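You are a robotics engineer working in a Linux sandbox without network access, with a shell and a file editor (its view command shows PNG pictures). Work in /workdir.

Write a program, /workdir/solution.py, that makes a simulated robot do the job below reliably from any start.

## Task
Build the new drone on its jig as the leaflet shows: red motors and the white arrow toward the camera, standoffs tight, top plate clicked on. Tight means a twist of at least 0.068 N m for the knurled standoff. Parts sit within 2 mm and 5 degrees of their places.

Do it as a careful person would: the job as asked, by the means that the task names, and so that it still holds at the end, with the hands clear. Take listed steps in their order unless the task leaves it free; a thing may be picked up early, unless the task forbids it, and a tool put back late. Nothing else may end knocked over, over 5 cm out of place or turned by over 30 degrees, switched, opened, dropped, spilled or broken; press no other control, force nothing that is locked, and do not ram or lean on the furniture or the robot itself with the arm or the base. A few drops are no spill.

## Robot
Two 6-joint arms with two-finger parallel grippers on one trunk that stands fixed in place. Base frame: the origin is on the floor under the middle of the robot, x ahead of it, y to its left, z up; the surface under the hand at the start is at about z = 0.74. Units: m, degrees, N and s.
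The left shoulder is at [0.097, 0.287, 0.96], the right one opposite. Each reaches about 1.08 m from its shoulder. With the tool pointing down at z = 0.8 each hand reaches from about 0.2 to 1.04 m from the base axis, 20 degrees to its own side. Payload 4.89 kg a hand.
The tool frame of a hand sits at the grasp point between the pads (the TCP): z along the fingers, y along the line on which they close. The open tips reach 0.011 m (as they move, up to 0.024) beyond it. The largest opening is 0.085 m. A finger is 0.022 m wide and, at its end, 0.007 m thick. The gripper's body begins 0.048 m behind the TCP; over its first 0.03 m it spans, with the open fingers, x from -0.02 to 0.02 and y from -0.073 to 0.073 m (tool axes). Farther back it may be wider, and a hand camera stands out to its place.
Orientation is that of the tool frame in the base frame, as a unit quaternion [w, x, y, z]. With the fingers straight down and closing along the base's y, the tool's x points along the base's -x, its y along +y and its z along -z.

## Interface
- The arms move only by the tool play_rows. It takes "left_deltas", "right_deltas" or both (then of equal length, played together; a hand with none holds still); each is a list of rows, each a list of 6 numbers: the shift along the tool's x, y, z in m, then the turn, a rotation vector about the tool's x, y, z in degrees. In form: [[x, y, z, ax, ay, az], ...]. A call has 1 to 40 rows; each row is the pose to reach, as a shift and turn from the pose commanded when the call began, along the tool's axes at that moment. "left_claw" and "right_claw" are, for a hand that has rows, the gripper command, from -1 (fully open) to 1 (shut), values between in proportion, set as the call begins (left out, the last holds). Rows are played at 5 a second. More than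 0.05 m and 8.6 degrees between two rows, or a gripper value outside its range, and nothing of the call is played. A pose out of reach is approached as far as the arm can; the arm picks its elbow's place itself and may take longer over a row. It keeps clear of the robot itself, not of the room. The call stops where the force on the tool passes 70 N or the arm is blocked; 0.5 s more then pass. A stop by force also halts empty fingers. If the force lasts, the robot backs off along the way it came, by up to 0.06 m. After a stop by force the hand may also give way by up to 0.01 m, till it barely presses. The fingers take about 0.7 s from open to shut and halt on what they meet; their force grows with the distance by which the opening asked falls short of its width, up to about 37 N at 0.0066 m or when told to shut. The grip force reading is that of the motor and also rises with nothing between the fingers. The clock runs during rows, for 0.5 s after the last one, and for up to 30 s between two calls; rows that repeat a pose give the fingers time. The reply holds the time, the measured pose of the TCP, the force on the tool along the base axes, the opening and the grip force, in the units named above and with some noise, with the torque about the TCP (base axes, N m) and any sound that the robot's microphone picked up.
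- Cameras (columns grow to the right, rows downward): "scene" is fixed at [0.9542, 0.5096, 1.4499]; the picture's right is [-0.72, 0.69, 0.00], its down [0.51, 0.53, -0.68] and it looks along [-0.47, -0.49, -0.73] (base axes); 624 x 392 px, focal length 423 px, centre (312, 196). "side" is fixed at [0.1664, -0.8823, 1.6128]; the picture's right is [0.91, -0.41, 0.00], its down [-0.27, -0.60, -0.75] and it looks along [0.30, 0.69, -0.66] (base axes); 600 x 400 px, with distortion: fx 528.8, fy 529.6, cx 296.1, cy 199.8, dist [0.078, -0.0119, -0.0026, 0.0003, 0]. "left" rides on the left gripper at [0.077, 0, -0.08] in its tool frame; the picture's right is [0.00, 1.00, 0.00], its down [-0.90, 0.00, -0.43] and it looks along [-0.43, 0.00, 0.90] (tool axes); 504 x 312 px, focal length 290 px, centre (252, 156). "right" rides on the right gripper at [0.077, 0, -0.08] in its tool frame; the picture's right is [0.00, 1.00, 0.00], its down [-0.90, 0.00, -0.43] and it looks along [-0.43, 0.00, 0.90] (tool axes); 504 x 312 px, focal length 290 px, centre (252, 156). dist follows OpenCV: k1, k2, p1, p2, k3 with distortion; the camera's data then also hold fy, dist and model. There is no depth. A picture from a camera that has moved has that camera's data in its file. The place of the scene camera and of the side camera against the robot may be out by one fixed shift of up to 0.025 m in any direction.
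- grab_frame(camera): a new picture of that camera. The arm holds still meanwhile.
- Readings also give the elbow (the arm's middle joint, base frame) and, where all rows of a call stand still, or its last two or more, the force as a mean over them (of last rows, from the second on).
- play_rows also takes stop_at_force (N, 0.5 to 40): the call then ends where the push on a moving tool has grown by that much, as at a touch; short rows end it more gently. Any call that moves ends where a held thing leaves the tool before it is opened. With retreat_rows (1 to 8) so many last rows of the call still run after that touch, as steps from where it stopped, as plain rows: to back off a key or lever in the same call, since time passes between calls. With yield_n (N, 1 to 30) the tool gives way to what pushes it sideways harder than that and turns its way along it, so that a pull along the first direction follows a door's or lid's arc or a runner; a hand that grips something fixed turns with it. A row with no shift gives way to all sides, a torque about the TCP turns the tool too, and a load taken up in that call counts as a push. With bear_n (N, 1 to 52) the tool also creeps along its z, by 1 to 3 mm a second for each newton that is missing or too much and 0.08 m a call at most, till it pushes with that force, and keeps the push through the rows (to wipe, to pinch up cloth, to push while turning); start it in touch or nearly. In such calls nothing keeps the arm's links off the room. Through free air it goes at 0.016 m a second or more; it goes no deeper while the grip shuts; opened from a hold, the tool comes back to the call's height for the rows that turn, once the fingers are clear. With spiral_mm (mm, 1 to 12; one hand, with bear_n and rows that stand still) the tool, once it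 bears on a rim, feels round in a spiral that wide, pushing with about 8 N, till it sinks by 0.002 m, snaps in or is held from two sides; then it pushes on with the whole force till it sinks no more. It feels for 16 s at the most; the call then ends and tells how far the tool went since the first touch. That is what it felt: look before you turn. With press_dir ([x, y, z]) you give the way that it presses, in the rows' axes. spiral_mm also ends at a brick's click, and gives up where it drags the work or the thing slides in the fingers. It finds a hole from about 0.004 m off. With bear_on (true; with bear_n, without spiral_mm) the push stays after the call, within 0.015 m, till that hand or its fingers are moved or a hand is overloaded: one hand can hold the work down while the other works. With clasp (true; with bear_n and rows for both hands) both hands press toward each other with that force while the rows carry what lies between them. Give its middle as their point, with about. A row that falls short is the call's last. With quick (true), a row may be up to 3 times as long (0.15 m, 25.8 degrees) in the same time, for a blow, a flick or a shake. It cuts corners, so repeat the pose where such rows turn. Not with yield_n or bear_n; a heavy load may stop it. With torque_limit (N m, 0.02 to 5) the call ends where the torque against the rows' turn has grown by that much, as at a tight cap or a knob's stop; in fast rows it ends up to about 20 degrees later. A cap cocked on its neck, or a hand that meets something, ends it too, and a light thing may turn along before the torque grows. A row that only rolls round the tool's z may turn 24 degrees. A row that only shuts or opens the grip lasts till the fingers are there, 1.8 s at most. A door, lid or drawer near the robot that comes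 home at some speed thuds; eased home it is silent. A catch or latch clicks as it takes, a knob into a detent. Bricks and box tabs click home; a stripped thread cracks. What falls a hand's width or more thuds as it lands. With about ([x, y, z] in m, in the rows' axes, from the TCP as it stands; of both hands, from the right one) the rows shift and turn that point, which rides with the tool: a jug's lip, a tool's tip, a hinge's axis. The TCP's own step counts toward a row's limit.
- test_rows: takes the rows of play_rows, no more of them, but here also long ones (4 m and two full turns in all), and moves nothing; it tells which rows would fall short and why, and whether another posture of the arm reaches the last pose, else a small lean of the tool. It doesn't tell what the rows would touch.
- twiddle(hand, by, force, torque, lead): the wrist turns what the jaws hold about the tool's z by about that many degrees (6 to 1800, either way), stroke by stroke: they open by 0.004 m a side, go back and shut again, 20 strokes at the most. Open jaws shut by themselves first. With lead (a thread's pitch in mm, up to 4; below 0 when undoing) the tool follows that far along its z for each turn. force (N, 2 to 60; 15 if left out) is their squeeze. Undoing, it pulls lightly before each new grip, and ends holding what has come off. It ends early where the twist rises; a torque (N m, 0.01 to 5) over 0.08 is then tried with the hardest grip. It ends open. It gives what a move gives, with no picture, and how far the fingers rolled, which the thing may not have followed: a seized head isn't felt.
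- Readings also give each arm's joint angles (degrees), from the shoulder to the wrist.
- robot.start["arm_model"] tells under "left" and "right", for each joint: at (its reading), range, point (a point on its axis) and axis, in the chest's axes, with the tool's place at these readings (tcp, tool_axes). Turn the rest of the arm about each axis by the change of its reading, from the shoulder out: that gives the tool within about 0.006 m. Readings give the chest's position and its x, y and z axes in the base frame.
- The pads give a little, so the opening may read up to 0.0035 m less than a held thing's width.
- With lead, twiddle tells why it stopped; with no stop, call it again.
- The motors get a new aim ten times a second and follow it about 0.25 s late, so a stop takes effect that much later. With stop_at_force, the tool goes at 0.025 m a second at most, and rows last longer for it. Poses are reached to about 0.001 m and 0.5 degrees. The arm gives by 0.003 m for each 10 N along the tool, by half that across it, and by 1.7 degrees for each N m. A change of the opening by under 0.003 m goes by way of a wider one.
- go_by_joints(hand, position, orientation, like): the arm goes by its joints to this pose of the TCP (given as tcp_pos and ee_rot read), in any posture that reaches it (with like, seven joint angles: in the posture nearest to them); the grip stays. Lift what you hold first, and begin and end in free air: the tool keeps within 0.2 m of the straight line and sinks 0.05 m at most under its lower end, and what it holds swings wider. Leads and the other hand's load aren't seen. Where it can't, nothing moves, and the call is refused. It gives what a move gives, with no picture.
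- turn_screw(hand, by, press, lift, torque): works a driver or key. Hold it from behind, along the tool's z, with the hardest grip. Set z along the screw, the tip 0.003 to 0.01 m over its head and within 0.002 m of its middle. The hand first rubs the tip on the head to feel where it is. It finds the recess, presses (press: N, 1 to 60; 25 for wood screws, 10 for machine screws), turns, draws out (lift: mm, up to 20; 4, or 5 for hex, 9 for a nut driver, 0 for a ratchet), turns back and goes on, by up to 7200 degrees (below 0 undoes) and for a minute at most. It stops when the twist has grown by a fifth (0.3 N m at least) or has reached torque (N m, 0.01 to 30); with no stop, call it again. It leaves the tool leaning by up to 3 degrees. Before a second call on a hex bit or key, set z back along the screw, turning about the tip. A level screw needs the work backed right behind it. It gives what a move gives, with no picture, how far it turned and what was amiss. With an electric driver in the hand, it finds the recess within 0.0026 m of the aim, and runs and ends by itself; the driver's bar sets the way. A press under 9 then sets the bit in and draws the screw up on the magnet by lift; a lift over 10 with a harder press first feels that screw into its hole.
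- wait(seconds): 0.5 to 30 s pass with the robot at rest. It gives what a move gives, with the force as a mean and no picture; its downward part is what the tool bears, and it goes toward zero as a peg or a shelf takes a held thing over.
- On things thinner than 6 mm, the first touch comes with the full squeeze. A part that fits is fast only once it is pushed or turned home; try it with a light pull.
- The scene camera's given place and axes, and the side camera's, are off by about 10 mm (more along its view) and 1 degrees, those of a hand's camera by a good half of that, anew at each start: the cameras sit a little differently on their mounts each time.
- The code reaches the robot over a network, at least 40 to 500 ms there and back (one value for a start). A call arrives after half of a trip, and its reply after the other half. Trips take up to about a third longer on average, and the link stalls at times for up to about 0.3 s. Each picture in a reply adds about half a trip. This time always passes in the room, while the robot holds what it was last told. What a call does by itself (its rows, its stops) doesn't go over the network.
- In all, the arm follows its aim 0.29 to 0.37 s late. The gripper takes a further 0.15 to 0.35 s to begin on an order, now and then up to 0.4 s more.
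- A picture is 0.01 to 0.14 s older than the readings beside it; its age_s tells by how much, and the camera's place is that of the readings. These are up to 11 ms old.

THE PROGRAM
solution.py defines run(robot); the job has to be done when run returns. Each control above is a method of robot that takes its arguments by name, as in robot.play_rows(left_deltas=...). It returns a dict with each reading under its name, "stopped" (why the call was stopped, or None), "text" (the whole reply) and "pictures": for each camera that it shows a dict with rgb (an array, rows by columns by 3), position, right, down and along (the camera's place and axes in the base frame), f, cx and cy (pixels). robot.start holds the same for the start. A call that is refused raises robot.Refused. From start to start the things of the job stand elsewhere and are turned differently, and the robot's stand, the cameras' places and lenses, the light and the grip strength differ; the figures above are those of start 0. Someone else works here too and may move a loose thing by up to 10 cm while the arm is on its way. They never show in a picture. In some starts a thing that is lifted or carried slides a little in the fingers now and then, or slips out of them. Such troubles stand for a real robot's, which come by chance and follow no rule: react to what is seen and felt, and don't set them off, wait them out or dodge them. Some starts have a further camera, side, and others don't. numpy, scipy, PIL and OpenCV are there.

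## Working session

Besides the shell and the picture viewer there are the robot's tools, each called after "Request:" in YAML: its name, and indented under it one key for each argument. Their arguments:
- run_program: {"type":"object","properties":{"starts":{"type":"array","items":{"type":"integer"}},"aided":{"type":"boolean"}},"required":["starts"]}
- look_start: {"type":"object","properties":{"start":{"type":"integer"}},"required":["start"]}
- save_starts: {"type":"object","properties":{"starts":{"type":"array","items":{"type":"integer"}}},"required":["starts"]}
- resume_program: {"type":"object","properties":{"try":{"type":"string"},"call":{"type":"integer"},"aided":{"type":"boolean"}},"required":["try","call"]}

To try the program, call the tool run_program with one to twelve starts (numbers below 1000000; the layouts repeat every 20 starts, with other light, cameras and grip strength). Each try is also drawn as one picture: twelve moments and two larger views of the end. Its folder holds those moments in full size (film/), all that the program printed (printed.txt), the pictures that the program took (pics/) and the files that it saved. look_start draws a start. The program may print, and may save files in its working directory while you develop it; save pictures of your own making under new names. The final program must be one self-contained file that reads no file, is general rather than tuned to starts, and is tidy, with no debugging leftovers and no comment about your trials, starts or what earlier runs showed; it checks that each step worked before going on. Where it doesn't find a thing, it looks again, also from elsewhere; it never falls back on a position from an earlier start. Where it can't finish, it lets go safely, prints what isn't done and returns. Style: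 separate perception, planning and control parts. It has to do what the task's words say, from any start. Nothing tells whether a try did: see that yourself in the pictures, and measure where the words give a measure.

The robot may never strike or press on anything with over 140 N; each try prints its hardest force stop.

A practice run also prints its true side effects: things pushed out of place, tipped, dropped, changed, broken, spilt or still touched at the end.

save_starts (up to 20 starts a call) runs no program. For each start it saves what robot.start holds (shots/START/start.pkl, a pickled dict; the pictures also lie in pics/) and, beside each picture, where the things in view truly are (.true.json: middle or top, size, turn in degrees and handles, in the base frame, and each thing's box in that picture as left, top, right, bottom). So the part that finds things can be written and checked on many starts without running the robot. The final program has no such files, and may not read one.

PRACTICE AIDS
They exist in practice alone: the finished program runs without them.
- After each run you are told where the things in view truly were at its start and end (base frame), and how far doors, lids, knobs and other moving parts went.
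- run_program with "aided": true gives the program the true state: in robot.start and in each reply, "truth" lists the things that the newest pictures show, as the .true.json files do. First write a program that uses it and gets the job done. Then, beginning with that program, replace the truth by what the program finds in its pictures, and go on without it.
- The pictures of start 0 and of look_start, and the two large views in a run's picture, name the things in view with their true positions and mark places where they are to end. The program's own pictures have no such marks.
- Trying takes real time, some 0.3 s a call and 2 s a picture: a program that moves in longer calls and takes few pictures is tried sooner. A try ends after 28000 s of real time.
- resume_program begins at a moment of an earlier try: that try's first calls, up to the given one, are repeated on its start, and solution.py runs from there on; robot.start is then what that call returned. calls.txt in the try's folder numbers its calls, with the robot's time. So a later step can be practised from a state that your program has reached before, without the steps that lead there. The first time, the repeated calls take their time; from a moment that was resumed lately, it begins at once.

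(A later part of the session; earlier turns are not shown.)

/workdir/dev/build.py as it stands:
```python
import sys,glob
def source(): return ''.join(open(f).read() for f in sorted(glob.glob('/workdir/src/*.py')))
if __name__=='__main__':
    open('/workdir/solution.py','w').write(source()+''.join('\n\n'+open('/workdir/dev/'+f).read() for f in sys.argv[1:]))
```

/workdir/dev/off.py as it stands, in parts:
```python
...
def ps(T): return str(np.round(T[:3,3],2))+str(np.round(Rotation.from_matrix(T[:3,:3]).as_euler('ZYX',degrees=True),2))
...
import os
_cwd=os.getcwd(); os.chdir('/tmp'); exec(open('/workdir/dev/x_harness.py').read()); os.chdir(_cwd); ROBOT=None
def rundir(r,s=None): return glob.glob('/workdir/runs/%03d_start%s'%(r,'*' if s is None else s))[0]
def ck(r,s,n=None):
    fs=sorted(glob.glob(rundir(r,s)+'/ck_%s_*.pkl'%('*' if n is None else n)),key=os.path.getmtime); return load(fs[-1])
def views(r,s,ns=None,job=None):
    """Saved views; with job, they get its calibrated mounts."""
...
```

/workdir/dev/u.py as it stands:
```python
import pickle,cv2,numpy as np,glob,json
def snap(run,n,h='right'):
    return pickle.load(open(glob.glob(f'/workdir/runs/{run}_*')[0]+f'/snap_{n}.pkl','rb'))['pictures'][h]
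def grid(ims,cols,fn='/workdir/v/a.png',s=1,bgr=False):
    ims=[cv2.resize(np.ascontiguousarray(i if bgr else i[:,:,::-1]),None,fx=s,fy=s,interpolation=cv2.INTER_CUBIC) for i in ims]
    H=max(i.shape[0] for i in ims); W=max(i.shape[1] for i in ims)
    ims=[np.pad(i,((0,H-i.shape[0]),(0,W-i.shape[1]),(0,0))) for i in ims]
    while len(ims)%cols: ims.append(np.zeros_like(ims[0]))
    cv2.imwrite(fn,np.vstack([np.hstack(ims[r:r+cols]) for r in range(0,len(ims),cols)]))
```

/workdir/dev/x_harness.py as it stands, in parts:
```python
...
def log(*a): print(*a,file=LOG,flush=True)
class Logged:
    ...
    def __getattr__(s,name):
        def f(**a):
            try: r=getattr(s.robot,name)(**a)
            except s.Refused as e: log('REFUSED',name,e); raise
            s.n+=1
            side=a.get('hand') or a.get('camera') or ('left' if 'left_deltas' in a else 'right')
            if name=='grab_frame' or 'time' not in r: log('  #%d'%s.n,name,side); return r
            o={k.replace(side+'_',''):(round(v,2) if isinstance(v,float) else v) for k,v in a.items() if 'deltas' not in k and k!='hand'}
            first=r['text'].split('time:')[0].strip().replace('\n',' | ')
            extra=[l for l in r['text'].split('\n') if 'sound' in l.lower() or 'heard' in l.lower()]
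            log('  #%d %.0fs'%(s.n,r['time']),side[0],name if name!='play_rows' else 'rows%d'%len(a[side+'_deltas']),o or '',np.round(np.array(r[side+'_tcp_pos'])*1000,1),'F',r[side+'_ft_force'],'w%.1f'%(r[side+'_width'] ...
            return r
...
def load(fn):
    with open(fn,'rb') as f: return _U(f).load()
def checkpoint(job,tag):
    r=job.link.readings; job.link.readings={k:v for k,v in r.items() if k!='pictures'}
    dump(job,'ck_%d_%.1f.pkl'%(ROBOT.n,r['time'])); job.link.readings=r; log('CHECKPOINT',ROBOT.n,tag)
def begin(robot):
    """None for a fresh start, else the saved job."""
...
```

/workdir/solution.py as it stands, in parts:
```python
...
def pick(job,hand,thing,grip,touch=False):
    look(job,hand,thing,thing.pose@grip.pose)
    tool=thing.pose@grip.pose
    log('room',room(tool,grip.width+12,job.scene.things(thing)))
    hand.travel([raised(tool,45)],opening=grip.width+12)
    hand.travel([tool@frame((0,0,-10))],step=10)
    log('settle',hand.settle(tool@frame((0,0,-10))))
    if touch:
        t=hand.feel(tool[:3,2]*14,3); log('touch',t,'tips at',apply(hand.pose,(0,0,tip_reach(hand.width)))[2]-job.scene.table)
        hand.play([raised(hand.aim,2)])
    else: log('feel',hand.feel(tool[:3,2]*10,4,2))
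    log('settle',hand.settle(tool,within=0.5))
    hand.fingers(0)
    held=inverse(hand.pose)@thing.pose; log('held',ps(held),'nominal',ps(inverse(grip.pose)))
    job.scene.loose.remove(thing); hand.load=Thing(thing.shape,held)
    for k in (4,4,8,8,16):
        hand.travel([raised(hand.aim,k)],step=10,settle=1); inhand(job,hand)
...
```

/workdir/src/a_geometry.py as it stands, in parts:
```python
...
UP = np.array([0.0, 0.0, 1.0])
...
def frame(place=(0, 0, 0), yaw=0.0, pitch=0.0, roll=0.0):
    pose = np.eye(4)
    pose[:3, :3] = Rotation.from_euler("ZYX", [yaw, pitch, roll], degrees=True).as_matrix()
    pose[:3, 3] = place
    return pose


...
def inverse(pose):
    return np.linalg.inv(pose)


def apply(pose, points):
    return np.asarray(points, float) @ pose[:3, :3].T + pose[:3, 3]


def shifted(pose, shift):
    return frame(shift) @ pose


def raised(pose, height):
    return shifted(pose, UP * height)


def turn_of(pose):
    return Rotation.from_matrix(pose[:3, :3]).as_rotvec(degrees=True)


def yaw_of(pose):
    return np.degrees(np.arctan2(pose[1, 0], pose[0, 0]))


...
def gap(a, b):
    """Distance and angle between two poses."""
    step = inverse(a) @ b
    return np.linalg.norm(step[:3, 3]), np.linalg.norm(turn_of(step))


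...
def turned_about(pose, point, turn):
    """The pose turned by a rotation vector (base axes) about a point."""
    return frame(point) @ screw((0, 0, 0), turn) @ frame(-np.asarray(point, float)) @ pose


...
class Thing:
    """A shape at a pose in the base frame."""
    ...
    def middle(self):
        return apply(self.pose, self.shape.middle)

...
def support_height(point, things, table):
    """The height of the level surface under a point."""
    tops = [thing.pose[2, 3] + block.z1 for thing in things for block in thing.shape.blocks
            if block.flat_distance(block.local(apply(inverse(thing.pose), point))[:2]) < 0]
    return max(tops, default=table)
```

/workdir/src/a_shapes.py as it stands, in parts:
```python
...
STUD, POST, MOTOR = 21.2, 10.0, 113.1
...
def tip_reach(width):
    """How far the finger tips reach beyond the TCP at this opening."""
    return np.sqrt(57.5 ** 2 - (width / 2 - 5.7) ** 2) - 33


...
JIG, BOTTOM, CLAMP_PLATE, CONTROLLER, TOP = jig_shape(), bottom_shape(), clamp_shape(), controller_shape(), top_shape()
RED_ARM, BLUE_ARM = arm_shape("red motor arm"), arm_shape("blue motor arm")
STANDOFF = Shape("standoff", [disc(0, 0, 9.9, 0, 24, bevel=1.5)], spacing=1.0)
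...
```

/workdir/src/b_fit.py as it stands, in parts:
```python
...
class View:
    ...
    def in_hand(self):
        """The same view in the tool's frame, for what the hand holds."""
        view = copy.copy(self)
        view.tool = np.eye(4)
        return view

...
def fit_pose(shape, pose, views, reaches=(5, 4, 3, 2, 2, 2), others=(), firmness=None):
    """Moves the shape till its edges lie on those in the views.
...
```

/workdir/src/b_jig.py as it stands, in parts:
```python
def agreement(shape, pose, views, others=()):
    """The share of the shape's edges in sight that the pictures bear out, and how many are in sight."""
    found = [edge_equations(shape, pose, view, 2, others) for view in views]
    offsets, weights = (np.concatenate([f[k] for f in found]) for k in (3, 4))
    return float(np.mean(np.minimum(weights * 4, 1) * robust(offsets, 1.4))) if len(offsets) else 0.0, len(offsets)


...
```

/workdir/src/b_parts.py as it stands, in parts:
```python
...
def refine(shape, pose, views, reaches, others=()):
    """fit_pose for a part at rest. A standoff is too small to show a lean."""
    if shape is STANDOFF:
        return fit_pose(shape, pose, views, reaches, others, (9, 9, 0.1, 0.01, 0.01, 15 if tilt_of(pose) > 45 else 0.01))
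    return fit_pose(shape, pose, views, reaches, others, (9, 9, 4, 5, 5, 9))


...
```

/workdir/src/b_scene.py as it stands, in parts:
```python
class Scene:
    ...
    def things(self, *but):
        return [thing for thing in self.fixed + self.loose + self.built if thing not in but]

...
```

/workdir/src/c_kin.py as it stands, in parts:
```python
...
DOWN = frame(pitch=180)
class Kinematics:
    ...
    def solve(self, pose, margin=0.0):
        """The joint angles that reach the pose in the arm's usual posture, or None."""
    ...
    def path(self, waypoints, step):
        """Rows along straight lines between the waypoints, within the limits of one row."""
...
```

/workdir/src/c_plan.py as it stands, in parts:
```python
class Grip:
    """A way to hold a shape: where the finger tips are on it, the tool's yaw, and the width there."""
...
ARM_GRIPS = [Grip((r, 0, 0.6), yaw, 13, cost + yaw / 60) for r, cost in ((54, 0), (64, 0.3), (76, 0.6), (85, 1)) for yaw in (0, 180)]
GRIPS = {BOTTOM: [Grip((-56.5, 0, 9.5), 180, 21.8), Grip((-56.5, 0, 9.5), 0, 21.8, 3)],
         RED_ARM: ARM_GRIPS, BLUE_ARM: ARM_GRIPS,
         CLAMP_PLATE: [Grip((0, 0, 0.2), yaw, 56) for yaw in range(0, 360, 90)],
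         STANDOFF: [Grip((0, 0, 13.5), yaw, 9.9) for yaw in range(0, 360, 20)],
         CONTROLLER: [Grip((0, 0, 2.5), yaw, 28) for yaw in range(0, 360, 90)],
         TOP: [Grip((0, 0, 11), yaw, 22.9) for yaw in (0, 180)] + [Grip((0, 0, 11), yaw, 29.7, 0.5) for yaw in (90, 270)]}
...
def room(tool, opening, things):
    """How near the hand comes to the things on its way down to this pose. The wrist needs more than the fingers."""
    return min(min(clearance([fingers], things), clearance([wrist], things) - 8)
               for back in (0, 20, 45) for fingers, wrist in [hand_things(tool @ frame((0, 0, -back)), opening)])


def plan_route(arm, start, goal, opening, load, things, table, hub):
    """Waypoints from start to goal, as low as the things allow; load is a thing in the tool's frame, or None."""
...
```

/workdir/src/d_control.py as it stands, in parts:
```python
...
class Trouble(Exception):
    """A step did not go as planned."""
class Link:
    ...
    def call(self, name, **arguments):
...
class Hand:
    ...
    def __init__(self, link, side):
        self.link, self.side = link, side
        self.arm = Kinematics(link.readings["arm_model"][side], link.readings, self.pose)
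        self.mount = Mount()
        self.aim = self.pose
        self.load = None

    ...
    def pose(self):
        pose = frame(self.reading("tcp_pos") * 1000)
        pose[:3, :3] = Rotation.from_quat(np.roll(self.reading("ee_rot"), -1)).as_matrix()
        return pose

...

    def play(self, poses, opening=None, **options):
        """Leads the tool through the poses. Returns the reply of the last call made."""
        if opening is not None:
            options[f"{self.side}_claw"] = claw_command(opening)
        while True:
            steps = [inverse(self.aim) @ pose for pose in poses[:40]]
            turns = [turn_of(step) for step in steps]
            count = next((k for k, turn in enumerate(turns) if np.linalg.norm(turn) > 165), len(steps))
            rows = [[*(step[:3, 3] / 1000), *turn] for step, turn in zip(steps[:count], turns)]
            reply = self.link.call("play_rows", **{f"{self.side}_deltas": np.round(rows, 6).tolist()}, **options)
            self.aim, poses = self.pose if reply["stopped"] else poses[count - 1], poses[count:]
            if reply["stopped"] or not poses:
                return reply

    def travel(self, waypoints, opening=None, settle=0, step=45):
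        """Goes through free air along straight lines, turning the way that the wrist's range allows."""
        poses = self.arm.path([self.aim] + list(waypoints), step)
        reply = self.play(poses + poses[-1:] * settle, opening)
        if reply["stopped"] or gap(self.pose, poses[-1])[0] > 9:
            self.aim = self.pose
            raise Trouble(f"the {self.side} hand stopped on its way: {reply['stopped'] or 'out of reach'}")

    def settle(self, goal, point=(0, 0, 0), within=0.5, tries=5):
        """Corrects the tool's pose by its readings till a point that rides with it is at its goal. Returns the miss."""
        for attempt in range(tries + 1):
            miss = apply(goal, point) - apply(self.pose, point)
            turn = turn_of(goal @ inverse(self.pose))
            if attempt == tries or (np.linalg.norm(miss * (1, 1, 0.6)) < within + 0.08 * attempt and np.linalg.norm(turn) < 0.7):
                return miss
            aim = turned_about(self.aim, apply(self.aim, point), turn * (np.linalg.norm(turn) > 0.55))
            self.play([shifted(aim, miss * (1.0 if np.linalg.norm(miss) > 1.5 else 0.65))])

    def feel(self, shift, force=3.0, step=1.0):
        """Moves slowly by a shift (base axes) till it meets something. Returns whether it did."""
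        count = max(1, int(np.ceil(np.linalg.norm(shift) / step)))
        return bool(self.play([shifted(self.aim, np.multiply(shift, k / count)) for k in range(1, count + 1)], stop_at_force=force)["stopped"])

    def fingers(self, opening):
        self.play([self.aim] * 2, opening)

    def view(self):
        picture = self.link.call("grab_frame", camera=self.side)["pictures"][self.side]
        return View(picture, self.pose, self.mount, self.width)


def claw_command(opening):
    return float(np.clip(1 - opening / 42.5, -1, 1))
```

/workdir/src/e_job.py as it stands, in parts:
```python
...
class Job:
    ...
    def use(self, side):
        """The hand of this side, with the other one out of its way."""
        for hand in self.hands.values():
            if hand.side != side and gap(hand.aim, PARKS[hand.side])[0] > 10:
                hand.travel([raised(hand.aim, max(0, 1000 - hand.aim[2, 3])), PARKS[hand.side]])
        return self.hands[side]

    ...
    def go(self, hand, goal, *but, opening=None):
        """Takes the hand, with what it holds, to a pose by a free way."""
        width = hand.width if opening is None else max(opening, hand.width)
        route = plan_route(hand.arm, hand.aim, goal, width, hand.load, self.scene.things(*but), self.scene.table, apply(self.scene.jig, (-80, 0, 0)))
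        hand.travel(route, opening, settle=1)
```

Request:
resume_program:
  try: "010_start0"
  call: 56

```text
start 0: the program ran to its end; ended at 313 s after 129 calls; force stops 0; side effects: none; picture: runs/013_start0/film.png
truly, at the start (base frame, m): bottom plate middle [0.434, 0.285, 0.752], turned -16.0 degrees; red motor arm middle [0.624, -0.166, 0.76], turned 101.0 degrees; red motor arm middle [0.683, 0.153, 0.76], turned 46.0 degrees; blue motor arm middle [0.717, 0.3, 0.76], turned -50.0 degrees; blue motor arm middle [0.776, -0.182, 0.76], turned -106.0 degrees; clamp plate middle [0.493, -0.023, 0.752], turned -142.0 degrees; flight controller middle [0.477, -0.096, 0.745], turned 7.0 degrees; knurled standoff middle [0.528, -0.166, 0.752], turned 45.0 degrees; knurled standoff middle [0.436, 0.12, 0.752], turned 5.0 degrees; knurled standoff middle [0.55, 0.235, 0.755], turned 108.0 degrees; knurled standoff middle [0.643, 0.231, 0.752], turned -34.0 degrees; top plate middle [0.596, -0.296, 0.751], turned -24.0 degrees; camera box middle [0.556, 0.375, 0.75], turned -85.0 degrees; brown flat box right front ear middle [0.508, 0.493, 0.741], turned to -0.0 degrees (shut 90.0, open 0.0); brown flat box right side middle [0.605, 0.493, 0.741], turned to -0.0 degrees (shut 90.0, open 0.0); brown flat box front wall middle [0.509, 0.6, 0.741], turned to -0.0 degrees (shut 90.0, open 0.0)
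truly, at the end (base frame, m): bottom plate middle [0.646, 0.0, 0.776], turned -90.0 degrees; red motor arm middle [0.599, -0.048, 0.787], turned -135.0 degrees; red motor arm middle [0.599, 0.048, 0.787], turned 135.0 degrees; blue motor arm middle [0.717, 0.3, 0.76], turned -50.0 degrees; blue motor arm middle [0.776, -0.182, 0.76], turned -106.0 degrees; clamp plate middle [0.493, -0.023, 0.752], turned -142.0 degrees; flight controller middle [0.477, -0.096, 0.745], turned 7.0 degrees; knurled standoff middle [0.528, -0.166, 0.752], turned 45.0 degrees; knurled standoff middle [0.55, 0.235, 0.755], turned 108.0 degrees; knurled standoff middle [0.643, 0.231, 0.752], turned -34.0 degrees; top plate middle [0.596, -0.296, 0.751], turned -24.0 degrees; brown flat box right back ear middle [0.7, 0.493, 0.741], turned to 0.0 degrees (shut 90.0, open 0.0); brown flat box right lid wing middle [0.796, 0.503, 0.741], turned to 0.0 degrees (shut 90.0, open 0.0); camera box middle [0.556, 0.375, 0.75], turned -85.0 degrees; brown flat box right side middle [0.605, 0.493, 0.741], turned to -0.0 degrees (shut 90.0, open 0.0); brown flat box lid middle [0.793, 0.6, 0.741], turned to 0.0 degrees (shut 90.0, open 0.0)
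truly, parts that move: brown flat box right front ear turns from 90 (shut) to 0 (open) degrees: -0 at the start, -0 to -0 on the way, -0 at the end; brown flat box right side turns from 90 (shut) to 0 (open) degrees: -0 at the start, -0 to -0 on the way, -0 at the end; brown flat box front wall turns from 90 (shut) to 0 (open) degrees: -0 at the start, -0 to -0 on the way, -0 at the end; brown flat box inner wall turns from 90 (shut) to 0 (open) degrees: -0 at the start, -0 to -0 on the way, -0 at the end; brown flat box right back ear turns from 90 (shut) to 0 (open) degrees: 0 at the start, 0 to 0 on the way, 0 at the end; brown flat box right lid wing turns from 90 (shut) to 0 (open) degrees: 0 at the start, 0 to 0 on the way, 0 at the end; brown flat box wall top turns from 90 (shut) to 0 (open) degrees: -0 at the start, -0 to -0 on the way, -0 at the end; brown flat box lid turns from 90 (shut) to 0 (open) degrees: 0 at the start, 0 to 0 on the way, 0 at the end
```

```bash
cd /workdir; grep -v grab runs/013_start0/log.txt | cut -c1-230 | sed -n 8,70p
```

```text
  #63 140s l rows1 {'claw': 0.2} [419.3 230.1 818.4] F [-0.1, -0.4, 0.2] w33.5 g0  
  #64 141s l rows4  [419.1 230.7 783.2] F [0.1, -0.7, -0.8] w33.5 g0  
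settle [-0.21300952 -0.10661771  0.11566399]
  #65 143s l rows5 {'stop_at_force': 4} [418.6 229.8 772.6] F [0.2, -0.5, -0.6] w33.5 g0  
feel False
  #66 144s l rows1  [419.2 230.6 773.5] F [0.1, 0.0, -0.2] w33.5 g0  
settle [-0.37859644 -0.0049386  -0.18412079]
  #67 145s l rows2 {'claw': 1.0} [419.3 230.6 773.5] F [0.6, 0.1, 0.7] w21.8 g36  
held [56.47 -0.73 33.77][  -0.18    0.18 -179.84] nominal [56.5  -0.   33.76][ -0.   0. 180.]
  #68 146s l rows2  [418.4 230.  777.6] F [0.8, -0.5, -0.9] w21.8 g37  
inhand [56.5  -0.34 33.76][  -0.35    1.11 -179.87] 0.81 free [56.48 -0.34 33.86][  -0.35    1.03 -179.92]
  #70 148s l rows2  [418.6 229.9 781.6] F [-0.1, 0.3, 0.1] w21.8 g37  
inhand [56.49 -0.33 33.77][  -0.33    1.16 -179.83] 0.82 free [56.48 -0.33 33.83][  -0.34    1.1  -179.85]
  #72 149s l rows2  [418.1 229.9 790.5] F [-1.0, -0.7, -0.4] w21.8 g37  
inhand [56.5  -0.32 33.79][  -0.33    1.14 -179.86] 0.82 free [56.48 -0.33 33.9 ][  -0.34    1.05 -179.93]
  #74 150s l rows2  [418.7 230.6 797.8] F [-0.7, -0.3, -1.7] w21.8 g37  
inhand [56.5  -0.31 33.82][  -0.33    1.1  -179.91] 0.83 free [56.49 -0.31 33.95][  -0.35    0.98 -179.98]
  #76 152s l rows3  [419.2 231.3 814.3] F [0.1, 0.8, 0.4] w21.8 g36  
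inhand [56.51 -0.3  33.87][  -0.31    1.08 -179.9 ] 0.82 free [56.47 -0.3  34.09][ -0.35   0.88 179.95]
  #78 155s l rows10  [590.8   0.6 823.5] F [-1.3, 0.4, 0.6] w21.8 g37  
inhand [56.37 -0.3  33.9 ][ -0.37   0.86 179.86] 0.81 free [56.35 -0.3  33.99][ -0.36   0.79 179.83]
  #80 157s l rows4  [590.1  -0.2 807.2] F [0.2, 0.2, -0.9] w21.8 g37  
settle [ 0.19052289 -0.11398214 -0.08150076]
  #81 159s l rows7 {'stop_at_force': 4} [589.9  -0.1 800.6] F [-0.4, -0.1, -0.8] w21.8 g37  
feel False
  #82 160s l rows1  [590.4  -0.6 800.4] F [0.2, 0.1, -1.1] w21.8 g36  
settle [-0.10947711  0.28601786 -0.28150076]
  #83 161s l rows5 {'stop_at_force': 3} [590.5  -0.5 799.1] F [0.8, -0.2, -0.2] w21.8 g37 stopped in row 3 (left hand): the force on the tool changed by as much as was asked; the commanded pose now lies on the row's line, as far a
feel True
down [ 0.35 -0.19  1.2 ][ 0.11 -0.06  0.1 ]
  #84 163s l rows2 {'claw': 0.25} [590.5  -0.5 799.2] F [0.8, 0.2, 0.1] w32.2 g0  
  #85 165s l rows5  [590.4  -0.7 839.5] F [-0.9, -0.2, -0.5] w32.2 g0  
  #86 167s l rows3 {'claw': -1.0} [631.7  48.4 837.4] F [0.1, -0.3, -0.4] w85.2 g0  
  #88 168s l rows4 {'claw': -1.0} [630.9 -49.4 835.8] F [-0.5, 0.2, 0.6] w85.2 g0  
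  #90 170s l rows3 {'claw': -1.0} [647.1   0.2 836.2] F [1.1, 0.2, 0.0] w85.2 g0  
look bottom plate [646.39  -0.29 764.41][ 0.14 -0.06  0.1 ] -> [646.27  -0.57 763.49][-0.01 -0.44 -0.09] [0.69, 0.69, 0.71]
PLACED bottom plate [ 0.23 -0.47  0.28][-0.04 -0.44 -0.09]
  #92 172s r wait {'seconds': 0.5} [ 399.5 -518.9 1049.9] F [0.1, -0.1, -0.2] w85.2 g0  
CHECKPOINT 92 bottom
  #93 176s l rows20 {'claw': -1.0} [698.9  84.9 821.4] F [0.6, -0.1, -0.1] w85.2 g0  
  #94 179s l rows9 {'claw': -1.0} [720.2 118.1 815.1] F [-0.1, 0.0, 0.3] w85.2 g0  
  #96 181s l rows4 {'claw': -1.0} [647.5 187.1 811.7] F [0.5, -0.7, -0.6] w85.2 g0  
  #98 182s l rows3 {'claw': -1.0} [672.9 141.5 812.4] F [0.3, 0.3, 0.2] w85.2 g0  
look red motor arm [636.8  102.73 738.16][46.49 -0.3  -0.83] -> [636.48 103.6  741.28][46.4   0.77 -0.29] [0.82, 0.78, 0.82]
room 15.123611168320295
  #100 184s l rows1 {'claw': 0.41} [673.6 142.2 810.7] F [0.3, -0.3, -0.1] w25.2 g0  
  #101 186s l rows4  [674.2 143.3 774.1] F [-0.2, 0.3, -0.2] w25.2 g0  
  #102 187s l rows1  [674.1 143.2 776.5] F [-0.8, -0.1, -0.2] w25.2 g0  
settle [-0.1787188  -0.03764096 -0.85697227]
  #103 190s l rows14 {'stop_at_force': 3} [673.  143.  764.2] F [-0.4, -0.5, 0.4] w25.2 g0 stopped in row 14 (left hand): the force on the tool changed by as much as was asked; the commanded pose now lies on the row's line, as far
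touch True tips at 0.30852927103762795
  #104 191s l rows1  [673.  143.2 766.1] F [0.0, -0.8, -0.2] w25.2 g0  
  #105 192s l rows1  [673.7 142.3 766.2] F [0.1, 0.0, -0.1] w25.2 g0  
  #106 193s l rows1  [673.8 142.4 764.9] F [1.1, 0.0, 0.7] w25.2 g0  
  #107 194s l rows1  [673.7 142.4 766.1] F [1.0, 0.1, -0.6] w25.2 g0  
settle [ 0.16456949  0.63050923 -0.45594218]
  #108 195s l rows2 {'claw': 1.0} [673.6 142.4 766.1] F [-0.4, -0.3, 0.6] w13.4 g37  
held [53.36  0.27 25.52][-179.98   -0.02 -179.98] nominal [54.    0.   25.09][180.   0. 180.]
  #109 197s l rows2  [674.6 143.3 770. ] F [0.2, -0.1, -1.1] w13.4 g37  
inhand [53.46 -0.36 25.29][179.57  -0.18 179.99] 0.83 free [53.35 -0.36 25.76][179.6    0.76 179.59]
  #111 198s l rows2  [674.4 143.2 774.9] F [0.3, 0.0, 0.0] w13.4 g36  
inhand [53.45 -0.31 25.2 ][179.66  -0.26 179.97] 0.85 free [53.35 -0.3  25.57][179.71   0.33 179.64]
  #113 199s l rows2  [673.5 142.5 782.2] F [0.4, 0.5, -1.1] w12.9 g36  
```

```bash
cd /workdir; grep -v grab runs/013_start0/log.txt | sed 's/stopped in row \([0-9]*\).*changed by.*/TOUCH\1/; s/ free .*//' | cut -c1-200 | sed -n '71,200p' | grep -v "claw': -1.0"; grep -m1 -h 'TOUCH\|changed by' runs/013_start0/log.txt
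```

```text
inhand [53.33 -0.28 25.71][179.67   0.11 179.89] 0.81
  #115 201s l rows2  [673.5 142.6 790.4] F [0.9, -0.4, -0.1] w12.9 g36  
inhand [52.86 -0.21 26.61][179.81   0.75 179.76] 0.85
  #117 202s l rows3  [673.4 143.9 806.2] F [0.0, 0.0, 0.1] w12.9 g37  
inhand [52.52 -0.13 27.55][179.89   1.43 179.82] 0.89
  #119 206s l rows12  [608.9  36.6 821.5] F [1.0, 0.1, -0.1] w12.9 g37  
inhand [52.36 -0.07 26.98][179.96   1.02 179.67] 0.75
  #121 207s l rows3  [609.6  36.5 809.7] F [-0.2, 0.1, -0.4] w12.9 g37  
  #122 208s l rows1  [608.9  37.4 809.6] F [-0.1, 0.0, -0.1] w12.9 g37  
settle [ 0.01566702 -0.39726429  0.21619165]
inhand [52.5  -0.   26.63][-179.88    0.77  179.51] 0.73
  #124 212s l rows21 {'stop_at_force': 3} [609.1  37.5 799.1] F [-0.8, 0.5, 0.3] w0.0 g29 TOUCH13
feel True [30.03 -0.53  7.5 ][-0.39  0.18 -0.04]
inhand [50.34  1.44 28.38][-179.18    2.03  179.73] 0.59
  #126 230s l rows2 {'bear_n': 8, 'spiral_mm': 3} [606.   38.4 795.5] F [-0.3, -3.9, 9.4] w0.0 g26  
spiral [34.97  2.46  2.87][-1.97 -0.92  0.22]
inhand [52.53  3.34 29.26][-178.31    2.66 -179.62] 0.27
  #128 232s l rows2 {'claw': 0.46} [605.9  38.6 795.6] F [0.0, -1.1, -0.2] w22.8 g0  
  #129 234s l rows5  [606.   39.3 832.5] F [0.2, 0.0, 0.4] w22.8 g0  
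look red motor arm [640.4   -2.42 767.62][132.15  -1.18   0.58] -> [646.33   0.4  766.78][134.97  -0.04   0.3 ] [0.76, 0.77, 0.75]
PLACED red motor arm [ 0.63 -0.74  0.69][-0.02 -0.42  0.55]
  #136 241s r wait {'seconds': 0.5} [ 399.4 -519.  1049.8] F [0.7, -0.7, -0.4] w85.2 g0  
CHECKPOINT 136 arm
  #137 246s l rows21  [ 392.1  517.9 1046.9] F [0.7, 0.2, 0.1] w85.3 g0  
look red motor arm [ 637.19 -232.96  740.22][101.08   0.02  -0.02] -> [ 636.89 -232.31  740.75][101.01   0.55   0.17] [0.81, 0.86, 0.79]
room 17
  #144 255s r rows1 {'claw': 0.41} [ 627.1 -178.1  811.2] F [-0.5, 0.3, -0.3] w25.2 g0  
  #145 256s r rows4  [ 625.4 -177.3  775.7] F [0.3, -0.6, -0.2] w25.2 g0  
  #146 257s r rows1  [ 626.8 -179.1  775.8] F [0.8, -0.4, 0.0] w25.2 g0  
settle [-0.18072981  0.14564979 -0.47806988]
  #147 261s r rows15 {'stop_at_force': 3} [ 626.5 -179.4  764. ] F [-0.1, 0.4, 0.2] w25.2 g0 TOUCH15
touch True tips at 0.10737221315650913
  #148 262s r rows1  [ 626.5 -179.6  766.1] F [0.9, -0.1, -0.1] w25.2 g0  
  #149 263s r rows1  [ 626.5 -179.5  766. ] F [-0.3, 0.5, -0.9] w25.2 g0  
  #150 264s r rows1  [ 627.1 -178.7  764.9] F [0.8, -0.3, 0.4] w25.2 g0  
settle [-0.4910693  -0.353686    0.42242886]
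  #151 266s r rows2 {'claw': 1.0} [ 627.1 -178.7  764.9] F [0.5, 0.8, 0.0] w12.8 g37  
held [54.3   0.49 24.59][-179.97   -0.09  179.8 ] nominal [54.    0.   25.09][180.   0. 180.]
  #152 267s r rows2  [ 626.5 -178.1  769. ] F [0.0, -0.1, 0.0] w12.8 g36  
inhand [53.96  0.13 24.68][-179.97   -0.03  179.59] 0.86
  #154 268s r rows2  [ 627.2 -178.7  772.9] F [-0.2, 0.4, 0.0] w12.8 g37  
inhand [53.88  0.14 24.92][-179.89    0.15  179.36] 0.88
  #156 269s r rows2  [ 626.4 -178.1  781.1] F [-0.6, -0.6, 0.0] w12.8 g37  
inhand [53.76  0.13 25.35][-179.86    0.46  179.28] 0.84
  #158 271s r rows2  [ 626.9 -178.2  788.6] F [0.1, 0.4, 0.1] w12.8 g36  
inhand [53.74  0.11 25.36][-179.91    0.47  179.12] 0.89
  #160 272s r rows3  [ 627.2 -179.2  805.1] F [0.3, -0.7, -0.4] w12.8 g37  
inhand [53.65  0.11 25.67][-179.86    0.7   179.09] 0.87
  #162 278s r rows21  [612.9 -80.9 824.6] F [0.6, -0.1, 0.2] w12.8 g37  
  #163 281s r rows11  [607.4 -37.8 820.5] F [0.8, -0.6, -1.0] w12.8 g37  
inhand [53.62 -0.02 25.74][179.9    0.76 179.21] 0.80
  #165 283s r rows3  [605.8 -37.9 807.8] F [0.3, -0.1, 0.0] w12.8 g36  
  #166 284s r rows1  [608.4 -38.3 809.2] F [0.6, 0.9, 0.2] w12.8 g37  
  #167 284s r rows1  [608.3 -38.3 809.2] F [0.0, 0.4, -0.4] w12.8 g37  
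  #168 285s r rows1  [607.7 -39.1 808.1] F [-0.4, 0.0, -1.4] w12.8 g37  
  #169 286s r rows1  [606.9 -38.3 808.8] F [-0.3, 0.8, -0.3] w12.8 g37  
settle [ 0.605927   -0.02588545  0.04671335]
inhand [53.44 -0.1  26.21][179.74   1.1  179.18] 0.79
  #171 291s r rows21 {'stop_at_force': 3} [607.7 -38.1 792.2] F [0.4, 0.1, 0.0] w12.8 g37 TOUCH21
feel True [29.92 -0.02  1.02][ 0.33 -0.38  0.34]
inhand [53.01 -0.05 27.54][179.9    2.06 179.17] 0.74
  #173 293s r rows2 {'claw': 0.46} [607.7 -38.1 792.2] F [0.3, 1.1, 0.1] w23.1 g0  
  #174 294s r rows4  [608.  -37.3 832.3] F [0.2, 0.0, 1.2] w23.1 g0  
look red motor arm [645.94  -0.71 765.58][-134.87   -1.08    0.7 ] -> [646.89   0.86 767.55][-134.92    0.12   -0.03] [0.74, 0.64, 0.68]
PLACED red motor arm [-1.46 -0.55  1.45][ 0.09 -0.13 -0.4 ]
  #181 302s r wait {'seconds': 0.5} [597.3 -49.  845.5] F [-0.5, 0.1, -0.4] w85.4 g0  
CHECKPOINT 181 arm
  #182 306s r rows21  [ 398.8 -523.9 1048.3] F [0.2, -0.1, 0.3] w85.4 g0  
Traceback (most recent call last):
  File "solution.py", line 1273, in run
    put_arm(job,*a); job.link.call('wait',seconds=0.5); checkpoint(job,'arm')
    ~~~~~~~^^^^^^^^
  File "solution.py", line 1251, in put_arm
    pick(job,hand,thing,grip,touch=True)
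    ~~~~^^^^^^^^^^^^^^^^^^^^^^^^^^^^^^^^
  File "solution.py", line 1211, in pick
    look(job,hand,thing,thing.pose@grip.pose)
    ~~~~^^^^^^^^^^^^^^^^^^^^^^^^^^^^^^^^^^^^^
  File "solution.py", line 1205, in look
    job.go(hand,hover@frame(off),opening=85); V.append(hand.view())
    ~~~~~~^^^^^^^^^^^^^^^^^^^^^^^^^^^^^^^^^^
  File "solution.py", line 1140, in go
    hand.travel(route, opening, settle=1)
    ~~~~~~~~~~~^^^^^^^^^^^^^^^^^^^^^^^^^^
  File "solution.py", line 1057, in travel
    raise Trouble(f"the {self.side} hand stopped on its way: {reply['stopped'] or 'out of reach'}")
<run_path>.Trouble: the left hand stopped on its way: out of reach

  #83 161s l rows5 {'stop_at_force': 3} [590.5  -0.5 799.1] F [0.8, -0.2, -0.2] w21.8 g37 stopped in row 3 (left hand): the force on the tool changed by as much as was asked; the commanded pose now lies on the row's line, as far along as the tool got 
```

```bash
cd /workdir/dev; grep '#124' ../runs/013_start0/log.txt; python3 -c "
from off import *
V=views(13,0,(68,109,120,123,125,127,152,153,170,172))
print([v.n for v in V])
grid([v.rgb for v in V],3)
"
```

```text
  #124 212s l rows21 {'stop_at_force': 3} [609.1  37.5 799.1] F [-0.8, 0.5, 0.3] w0.0 g29 stopped in row 13 (left hand): the force on the tool changed by as much as was asked; the commanded pose now lies on the row's line, as far along as the tool got 
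[120, 123, 125, 127, 153, 170, 172]
```

View /workdir/v/a.png

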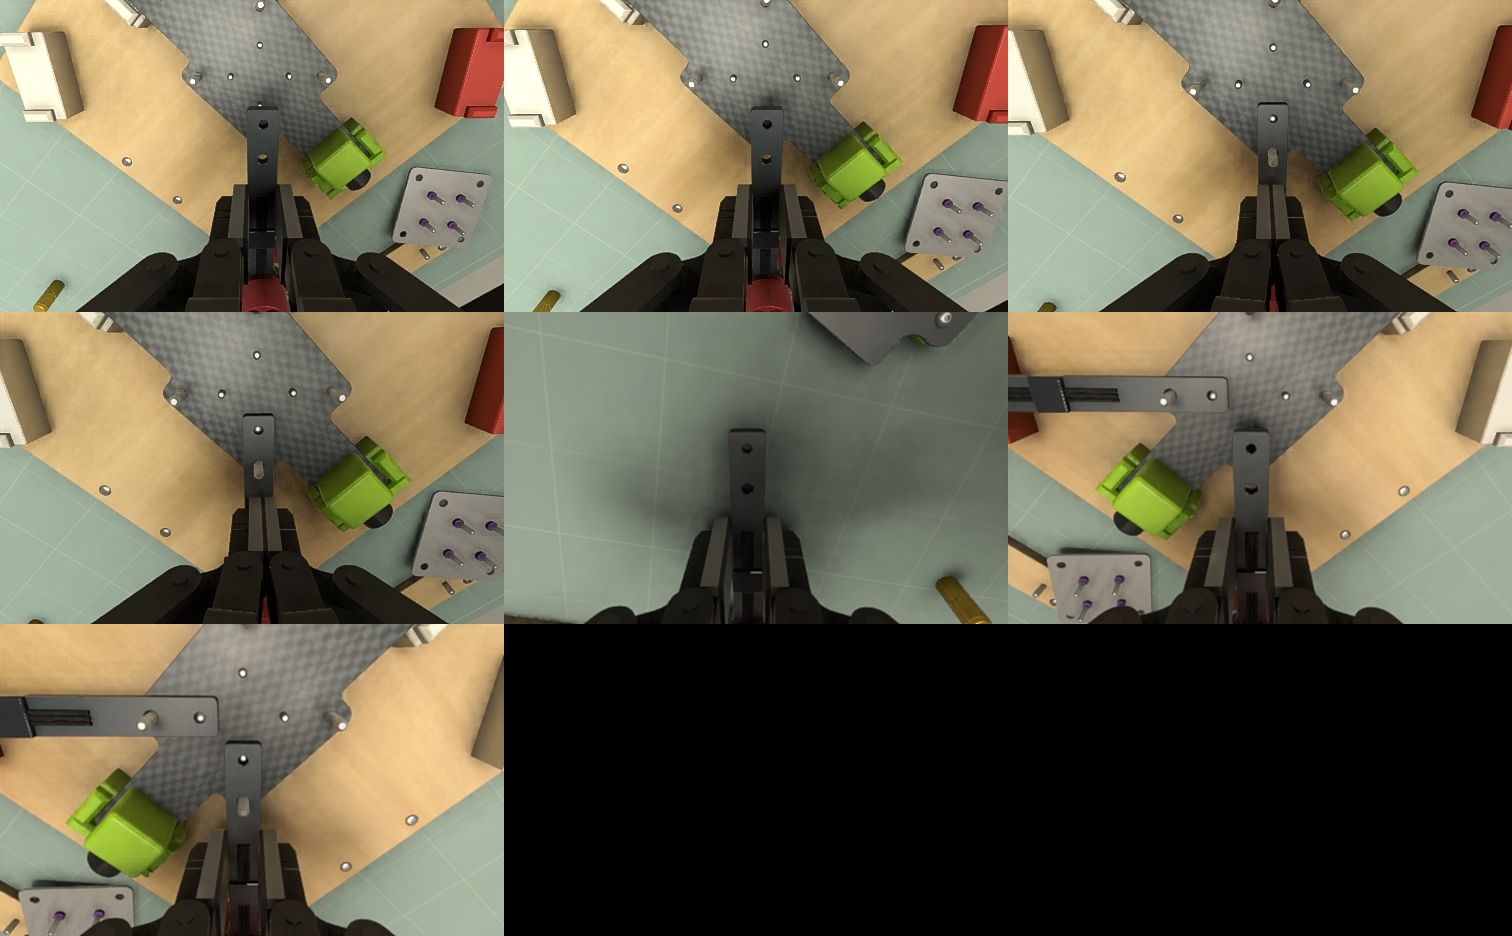

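```bash
cd /workdir; grep '#18[3-9]' runs/013_start0/log.txt | cut -c1-400; cd dev; cat > t7.py <<'E'
from off import *
job=ck(13,0,181); sc=job.scene; h=job.hands['left']
thing=sorted([t for t in sc.loose if t.shape is BLUE_ARM],key=lambda t:t.middle[1])[-1]
goal=raised(thing.pose@ARM_GRIPS[0].pose,50)@frame((-15,-50,0))
r=plan_route(h.arm,h.aim,goal,85,None,sc.things(),sc.table,apply(sc.jig,(-80,0,0))); print([ps(p) for p in r], ps(h.aim), ps(h.pose))
print(h.arm.solve(h.aim),h.arm.solve(goal))
E
python3 t7.py
```

```text
  #183 310s l rows11 {'claw': -1.0} [676.4 270.7 808.9] F [0.6, -0.1, 0.0] w85.3 g0  
  #184 grab_frame left
  #185 313s l rows4 {'claw': -1.0} [749.5 337.1 812. ] F [-0.7, 0.9, 0.1] w85.3 g0  
['[ 400.  520. 1050.][180.   0. 180.]', '[679.04 267.06 813.39][129.96   0.77 178.89]', '[679.04 267.06 813.39][129.96   0.77 178.89]'] [ 400.  520. 1050.][180.   0. 180.] [ 392.6  517.4 1047. ][-179.08   -0.11  179.77]
[-38.60185861 -21.96233448 121.04565709  99.08230975  89.99801185 -38.60181252] [  1.80967366  32.57681418  99.91776089 133.83587209  90.16104279 -48.22393203]
```

```bash
cd /workdir; python3 - <<'E'
p='src/d_control.py'; s=open(p).read()
old=s[s.index("    def play("):s.index("    def view(self)")]
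new='''    def play(self, poses, opening=None, **options):
        """Leads the tool through the poses. Returns the reply of the last call made."""
        if opening is not None:
            options[f"{self.side}_claw"] = claw_command(opening)
        start = self.pose
        while True:
            steps = [inverse(start) @ pose for pose in poses[:40]]
            turns = [turn_of(step) for step in steps]
            count = next((k for k, turn in enumerate(turns) if np.linalg.norm(turn) > 165), len(steps))
            rows = [[*(step[:3, 3] / 1000), *turn] for step, turn in zip(steps[:count], turns)]
            reply = self.link.call("play_rows", **{f"{self.side}_deltas": np.round(rows, 6).tolist()}, **options)
            start, poses = poses[count - 1], poses[count:]
            if reply["stopped"] or not poses:
                return reply

    def travel(self, waypoints, opening=None, settle=0, step=45):
        """Goes through free air along straight lines, turning the way that the wrist's range allows."""
        poses = self.arm.path([self.pose] + list(waypoints), step)
        reply = self.play(poses + poses[-1:] * settle, opening)
        if reply["stopped"] or gap(self.pose, poses[-1])[0] > 14:
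            raise Trouble(f"the {self.side} hand stopped on its way: {reply['stopped'] or 'out of reach'}")

    def settle(self, goal, point=(0, 0, 0), within=0.5, tries=6):
        """Corrects the tool's pose by its readings till a point that rides with it is at its goal. Returns the miss."""
        for attempt in range(tries + 1):
            miss = apply(goal, point) - apply(self.pose, point)
            turn = turn_of(goal @ inverse(self.pose))
            if attempt == tries or (np.linalg.norm(miss * (1, 1, 0.6)) < within + 0.08 * attempt and np.linalg.norm(turn) < 0.7):
                return miss
            pose = turned_about(self.pose, apply(self.pose, point), turn * (np.linalg.norm(turn) > 0.55))
            self.play([shifted(pose, miss * (1.0 if np.linalg.norm(miss) > 1.5 else 0.65))])

    def feel(self, shift, force=3.0, step=1.0, **options):
        """Moves slowly by a shift (base axes) till it meets something. Returns whether it did."""
        count = max(1, int(np.ceil(np.linalg.norm(shift) / step)))
        poses = [shifted(self.pose, np.multiply(shift, k / count)) for k in range(1, count + 1)]
        return bool(self.play(poses, stop_at_force=force, **options)["stopped"])

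    def hold(self, opening=None, rows=2, **options):
        return self.play([self.pose] * rows, opening, **options)

'''
s=s.replace(old,new).replace("        self.aim = self.pose\n",""); open(p,'w').write(s)
p='src/e_job.py'; s=open(p).read(); s=s.replace("hand.aim","hand.pose").replace("PARKS[hand.side])[0] > 10","PARKS[hand.side])[0] > 20"); open(p,'w').write(s)
p='dev/x_harness.py'; s=open(p).read()
s=s.replace("r['stopped'] or '',","(r['stopped'] or '').replace('the force on the tool changed by as much as was asked; the commanded pose now lies on the row\\'s line, as far along as the tool got','TOUCH').replace(' hand)',')'),")
open(p,'w').write(s)
E
cat > dev/x_lib.py <<'E'
def look(job,hand,thing,tool):
    hover=raised(tool,50); V=[]
    for off in ((-15,-50,0),(-15,50,0),(0,0,0)):
        job.go(hand,hover@frame(off),opening=85); V.append(hand.view())
    others=job.scene.things(thing)
    p=refine(thing.shape,thing.pose,V,(8,5,3,2,2,2),others)
    log('look',thing.shape.name,ps(thing.pose),'->',ps(p),[round(agreement(thing.shape,p,[v],others)[0],2) for v in V])
    thing.pose=p
def pick(job,hand,thing,grip,touch=False,flat=True):
    look(job,hand,thing,thing.pose@grip.pose)
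    if flat: thing.pose=frame((*thing.pose[:2,3],support_height(thing.pose[:3,3],job.scene.fixed[:4],job.scene.table)),yaw_of(thing.pose))
    tool=thing.pose@grip.pose
    log('room',room(tool,grip.width+10,job.scene.things(thing)))
    hand.travel([raised(tool,45)],opening=grip.width+10)
    hand.travel([tool@frame((0,0,-10))],step=10)
    hand.settle(tool@frame((0,0,-10)))
    if touch:
        hand.feel(tool[:3,2]*6,4,2); hand.hold(grip.width+4)
        t=hand.feel(tool[:3,2]*9,2); log('touch',t,'tips at',apply(hand.pose,(0,0,tip_reach(hand.width)))[2]-job.scene.table)
    else:
        hand.feel(tool[:3,2]*10,4,2); hand.settle(tool,within=0.6)
    hand.hold(0)
    held=inverse(hand.pose)@thing.pose; log('held',ps(held),'nominal',ps(inverse(grip.pose)))
    job.scene.loose.remove(thing); hand.load=Thing(thing.shape,held); hand.first=held
    hand.travel([raised(hand.pose,40)],step=10,settle=1)
    inhand(job,hand)
def inhand(job,hand):
    v=hand.view(); L=hand.load
    free=fit_pose(L.shape,hand.first,[v.in_hand()],(6,4,3,2,2,2),firmness=(3,3,3,3,3,3))
    p=fit_pose(L.shape,hand.first,[v.in_hand()],(6,4,3,2,2,2),firmness=(3,1,0.03,.05,.05,2 if L.shape is not STANDOFF else .01))
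    log('inhand',ps(p),'%.2f'%agreement(L.shape,p,[v.in_hand()])[0],'free',ps(free),'%.2f'%agreement(L.shape,free,[v.in_hand()])[0]); L.pose=p
    if hand.width<3: raise Trouble('lost')
    return v
def check(job,hand,thing,target):
    hand.load=None; job.scene.built.append(thing)
    look(job,hand,thing,frame(thing.middle+UP*10,yaw_of(hand.pose)+180)@DOWN)
    log('PLACED',thing.shape.name,ps(inverse(target)@thing.pose))
def rel(hand,target,p=(0,0,0)): return ps(inverse(target)@hand.pose@hand.load.pose@frame(p))
def ckp(job,tag): job.link.call('wait',seconds=0.5); checkpoint(job,tag)
E
cat > dev/x_2.py <<'E'
def put_arm(job,shape,yaw,side):
    sc=job.scene; hand=job.use(side)
    thing=sorted([t for t in sc.loose if t.shape is shape],key=lambda t:t.middle[1])[0 if side=='right' else -1]
    grip=Grip((MOTOR-5,0,8),0,27.3)
    if room(thing.pose@grip.pose,40,sc.things(thing))<3: grip=Grip((MOTOR,0,8),180,27.3)
    pick(job,hand,thing,grip)
    target=sc.built[0].pose@frame((0,0,3.3),yaw)
    job.go(hand,raised(target,30)@inverse(hand.load.pose)); inhand(job,hand)
    tool=target@inverse(hand.load.pose); hole=apply(hand.load.pose,(30,0,0))
    hand.travel([raised(tool,18)],step=5); log('settle',hand.settle(raised(tool,18),hole)); inhand(job,hand)
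    for k in range(3):
        t=hand.feel(-UP*7,2); log('feel',t,rel(hand,target,(30,0,0))); inhand(job,hand)
        if t: break
    thing.pose=hand.pose@hand.load.pose
    hand.hold(grip.width+10); hand.travel([raised(hand.pose,40)],step=10)
    check(job,hand,thing,target)
def put_clamp(job):
    sc=job.scene; hand=job.use('right'); thing=[t for t in sc.loose if t.shape is CLAMP_PLATE][0]
    grip=max(GRIPS[CLAMP_PLATE],key=lambda g:room(thing.pose@g.pose,66,sc.things(thing))+np.cos(np.radians(yaw_of(thing.pose@g.pose)-180)))
    grip=Grip((0,0,5),yaw_of(grip.pose)+45+180,31.1)
    pick(job,hand,thing,grip,flat=False)
    target=sc.built[0].pose@frame((0,0,7.3))
    job.go(hand,raised(target,30)@inverse(hand.load.pose)); inhand(job,hand)
    tool=target@inverse(hand.load.pose); hole=apply(hand.load.pose,(0,0,0))
    hand.travel([raised(tool,14)],step=5); log('settle',hand.settle(raised(tool,14),hole)); inhand(job,hand)
    t=hand.feel(-UP*17,3); log('feel',t,rel(hand,target)); inhand(job,hand)
    if (inverse(target)@hand.pose@hand.load.pose)[2,3]>7:
        hand.hold(bear_n=8,spiral_mm=3); log('spiral',rel(hand,target)); inhand(job,hand)
    thing.pose=hand.pose@hand.load.pose
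    hand.hold(grip.width+4); hand.travel([raised(hand.pose,40)],step=10)
    check(job,hand,thing,target)
def run(robot):
    job=begin(robot)
    try:
        for a in ((BLUE_ARM,45,'left'),(BLUE_ARM,-45,'right')):
            put_arm(job,*a); ckp(job,'arm')
        put_clamp(job); ckp(job,'clamp')
    except Exception: log(traceback.format_exc())
E
python3 dev/build.py x_harness.py x_lib.py x_2.py
cat > dev/lg.sh <<'E'
#!/bin/bash
grep -v 'grab_frame' /workdir/runs/$1*/log.txt | grep -v "claw': -1.0}" | cut -c1-${2:-220}
E
chmod +x dev/lg.sh; grep -n . runs/013_start0/calls.txt | sed -n 181p
```

```text
181:181 301.5 s wait
```

Request:
resume_program:
  try: "013_start0"
  call: 181

```text
start 0: the program ran to its end; ended at 420 s after 99 calls; force stops 0; side effects: none; picture: runs/014_start0/film.png
truly, at the start (base frame, m): bottom plate middle [0.434, 0.285, 0.752], turned -16.0 degrees; red motor arm middle [0.624, -0.166, 0.76], turned 101.0 degrees; red motor arm middle [0.683, 0.153, 0.76], turned 46.0 degrees; blue motor arm middle [0.717, 0.3, 0.76], turned -50.0 degrees; blue motor arm middle [0.776, -0.182, 0.76], turned -106.0 degrees; clamp plate middle [0.493, -0.023, 0.752], turned -142.0 degrees; flight controller middle [0.477, -0.096, 0.745], turned 7.0 degrees; knurled standoff middle [0.528, -0.166, 0.752], turned 45.0 degrees; knurled standoff middle [0.436, 0.12, 0.752], turned 5.0 degrees; knurled standoff middle [0.55, 0.235, 0.755], turned 108.0 degrees; knurled standoff middle [0.643, 0.231, 0.752], turned -34.0 degrees; top plate middle [0.596, -0.296, 0.751], turned -24.0 degrees; camera box middle [0.556, 0.375, 0.75], turned -85.0 degrees; brown flat box right front ear middle [0.508, 0.493, 0.741], turned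 to -0.0 degrees (shut 90.0, open 0.0); brown flat box right side middle [0.605, 0.493, 0.741], turned to -0.0 degrees (shut 90.0, open 0.0); brown flat box front wall middle [0.509, 0.6, 0.741], turned to -0.0 degrees (shut 90.0, open 0.0)
truly, at the end (base frame, m): bottom plate middle [0.646, 0.0, 0.776], turned -90.0 degrees; red motor arm middle [0.599, -0.047, 0.787], turned -135.0 degrees; red motor arm middle [0.599, 0.047, 0.787], turned 135.0 degrees; blue motor arm middle [0.694, 0.048, 0.787], turned 46.0 degrees; blue motor arm middle [0.694, -0.048, 0.787], turned -45.0 degrees; clamp plate middle [0.646, -0.001, 0.779], turned 180.0 degrees; flight controller middle [0.477, -0.096, 0.745], turned 7.0 degrees; knurled standoff middle [0.436, 0.12, 0.752], turned 5.0 degrees; knurled standoff middle [0.55, 0.235, 0.755], turned 108.0 degrees; knurled standoff middle [0.643, 0.231, 0.752], turned -34.0 degrees; top plate middle [0.596, -0.296, 0.751], turned -24.0 degrees; drone leaflet middle [0.922, 0.111, 0.873], turned -94.0 degrees; brown flat box inner wall middle [0.453, 0.6, 0.741], turned to -0.0 degrees (shut 90.0, open 0.0); brown flat box right front ear middle [0.508, 0.493, 0.741], turned to -0.0 degrees (shut 90.0, open 0.0); brown flat box wall top middle [0.481, 0.6, 0.741], turned to -0.0 degrees (shut 90.0, open 0.0); brown flat box front wall middle [0.509, 0.6, 0.741], turned to -0.0 degrees (shut 90.0, open 0.0)
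truly, parts that move: brown flat box right front ear turns from 90 (shut) to 0 (open) degrees: -0 at the start, -0 to -0 on the way, -0 at the end; brown flat box right side turns from 90 (shut) to 0 (open) degrees: -0 at the start, -0 to -0 on the way, -0 at the end; brown flat box front wall turns from 90 (shut) to 0 (open) degrees: -0 at the start, -0 to -0 on the way, -0 at the end; brown flat box inner wall turns from 90 (shut) to 0 (open) degrees: -0 at the start, -0 to -0 on the way, -0 at the end; brown flat box right back ear turns from 90 (shut) to 0 (open) degrees: 0 at the start, 0 to 0 on the way, 0 at the end; brown flat box right lid wing turns from 90 (shut) to 0 (open) degrees: 0 at the start, 0 to 0 on the way, 0 at the end; brown flat box wall top turns from 90 (shut) to 0 (open) degrees: -0 at the start, -0 to -0 on the way, -0 at the end
```

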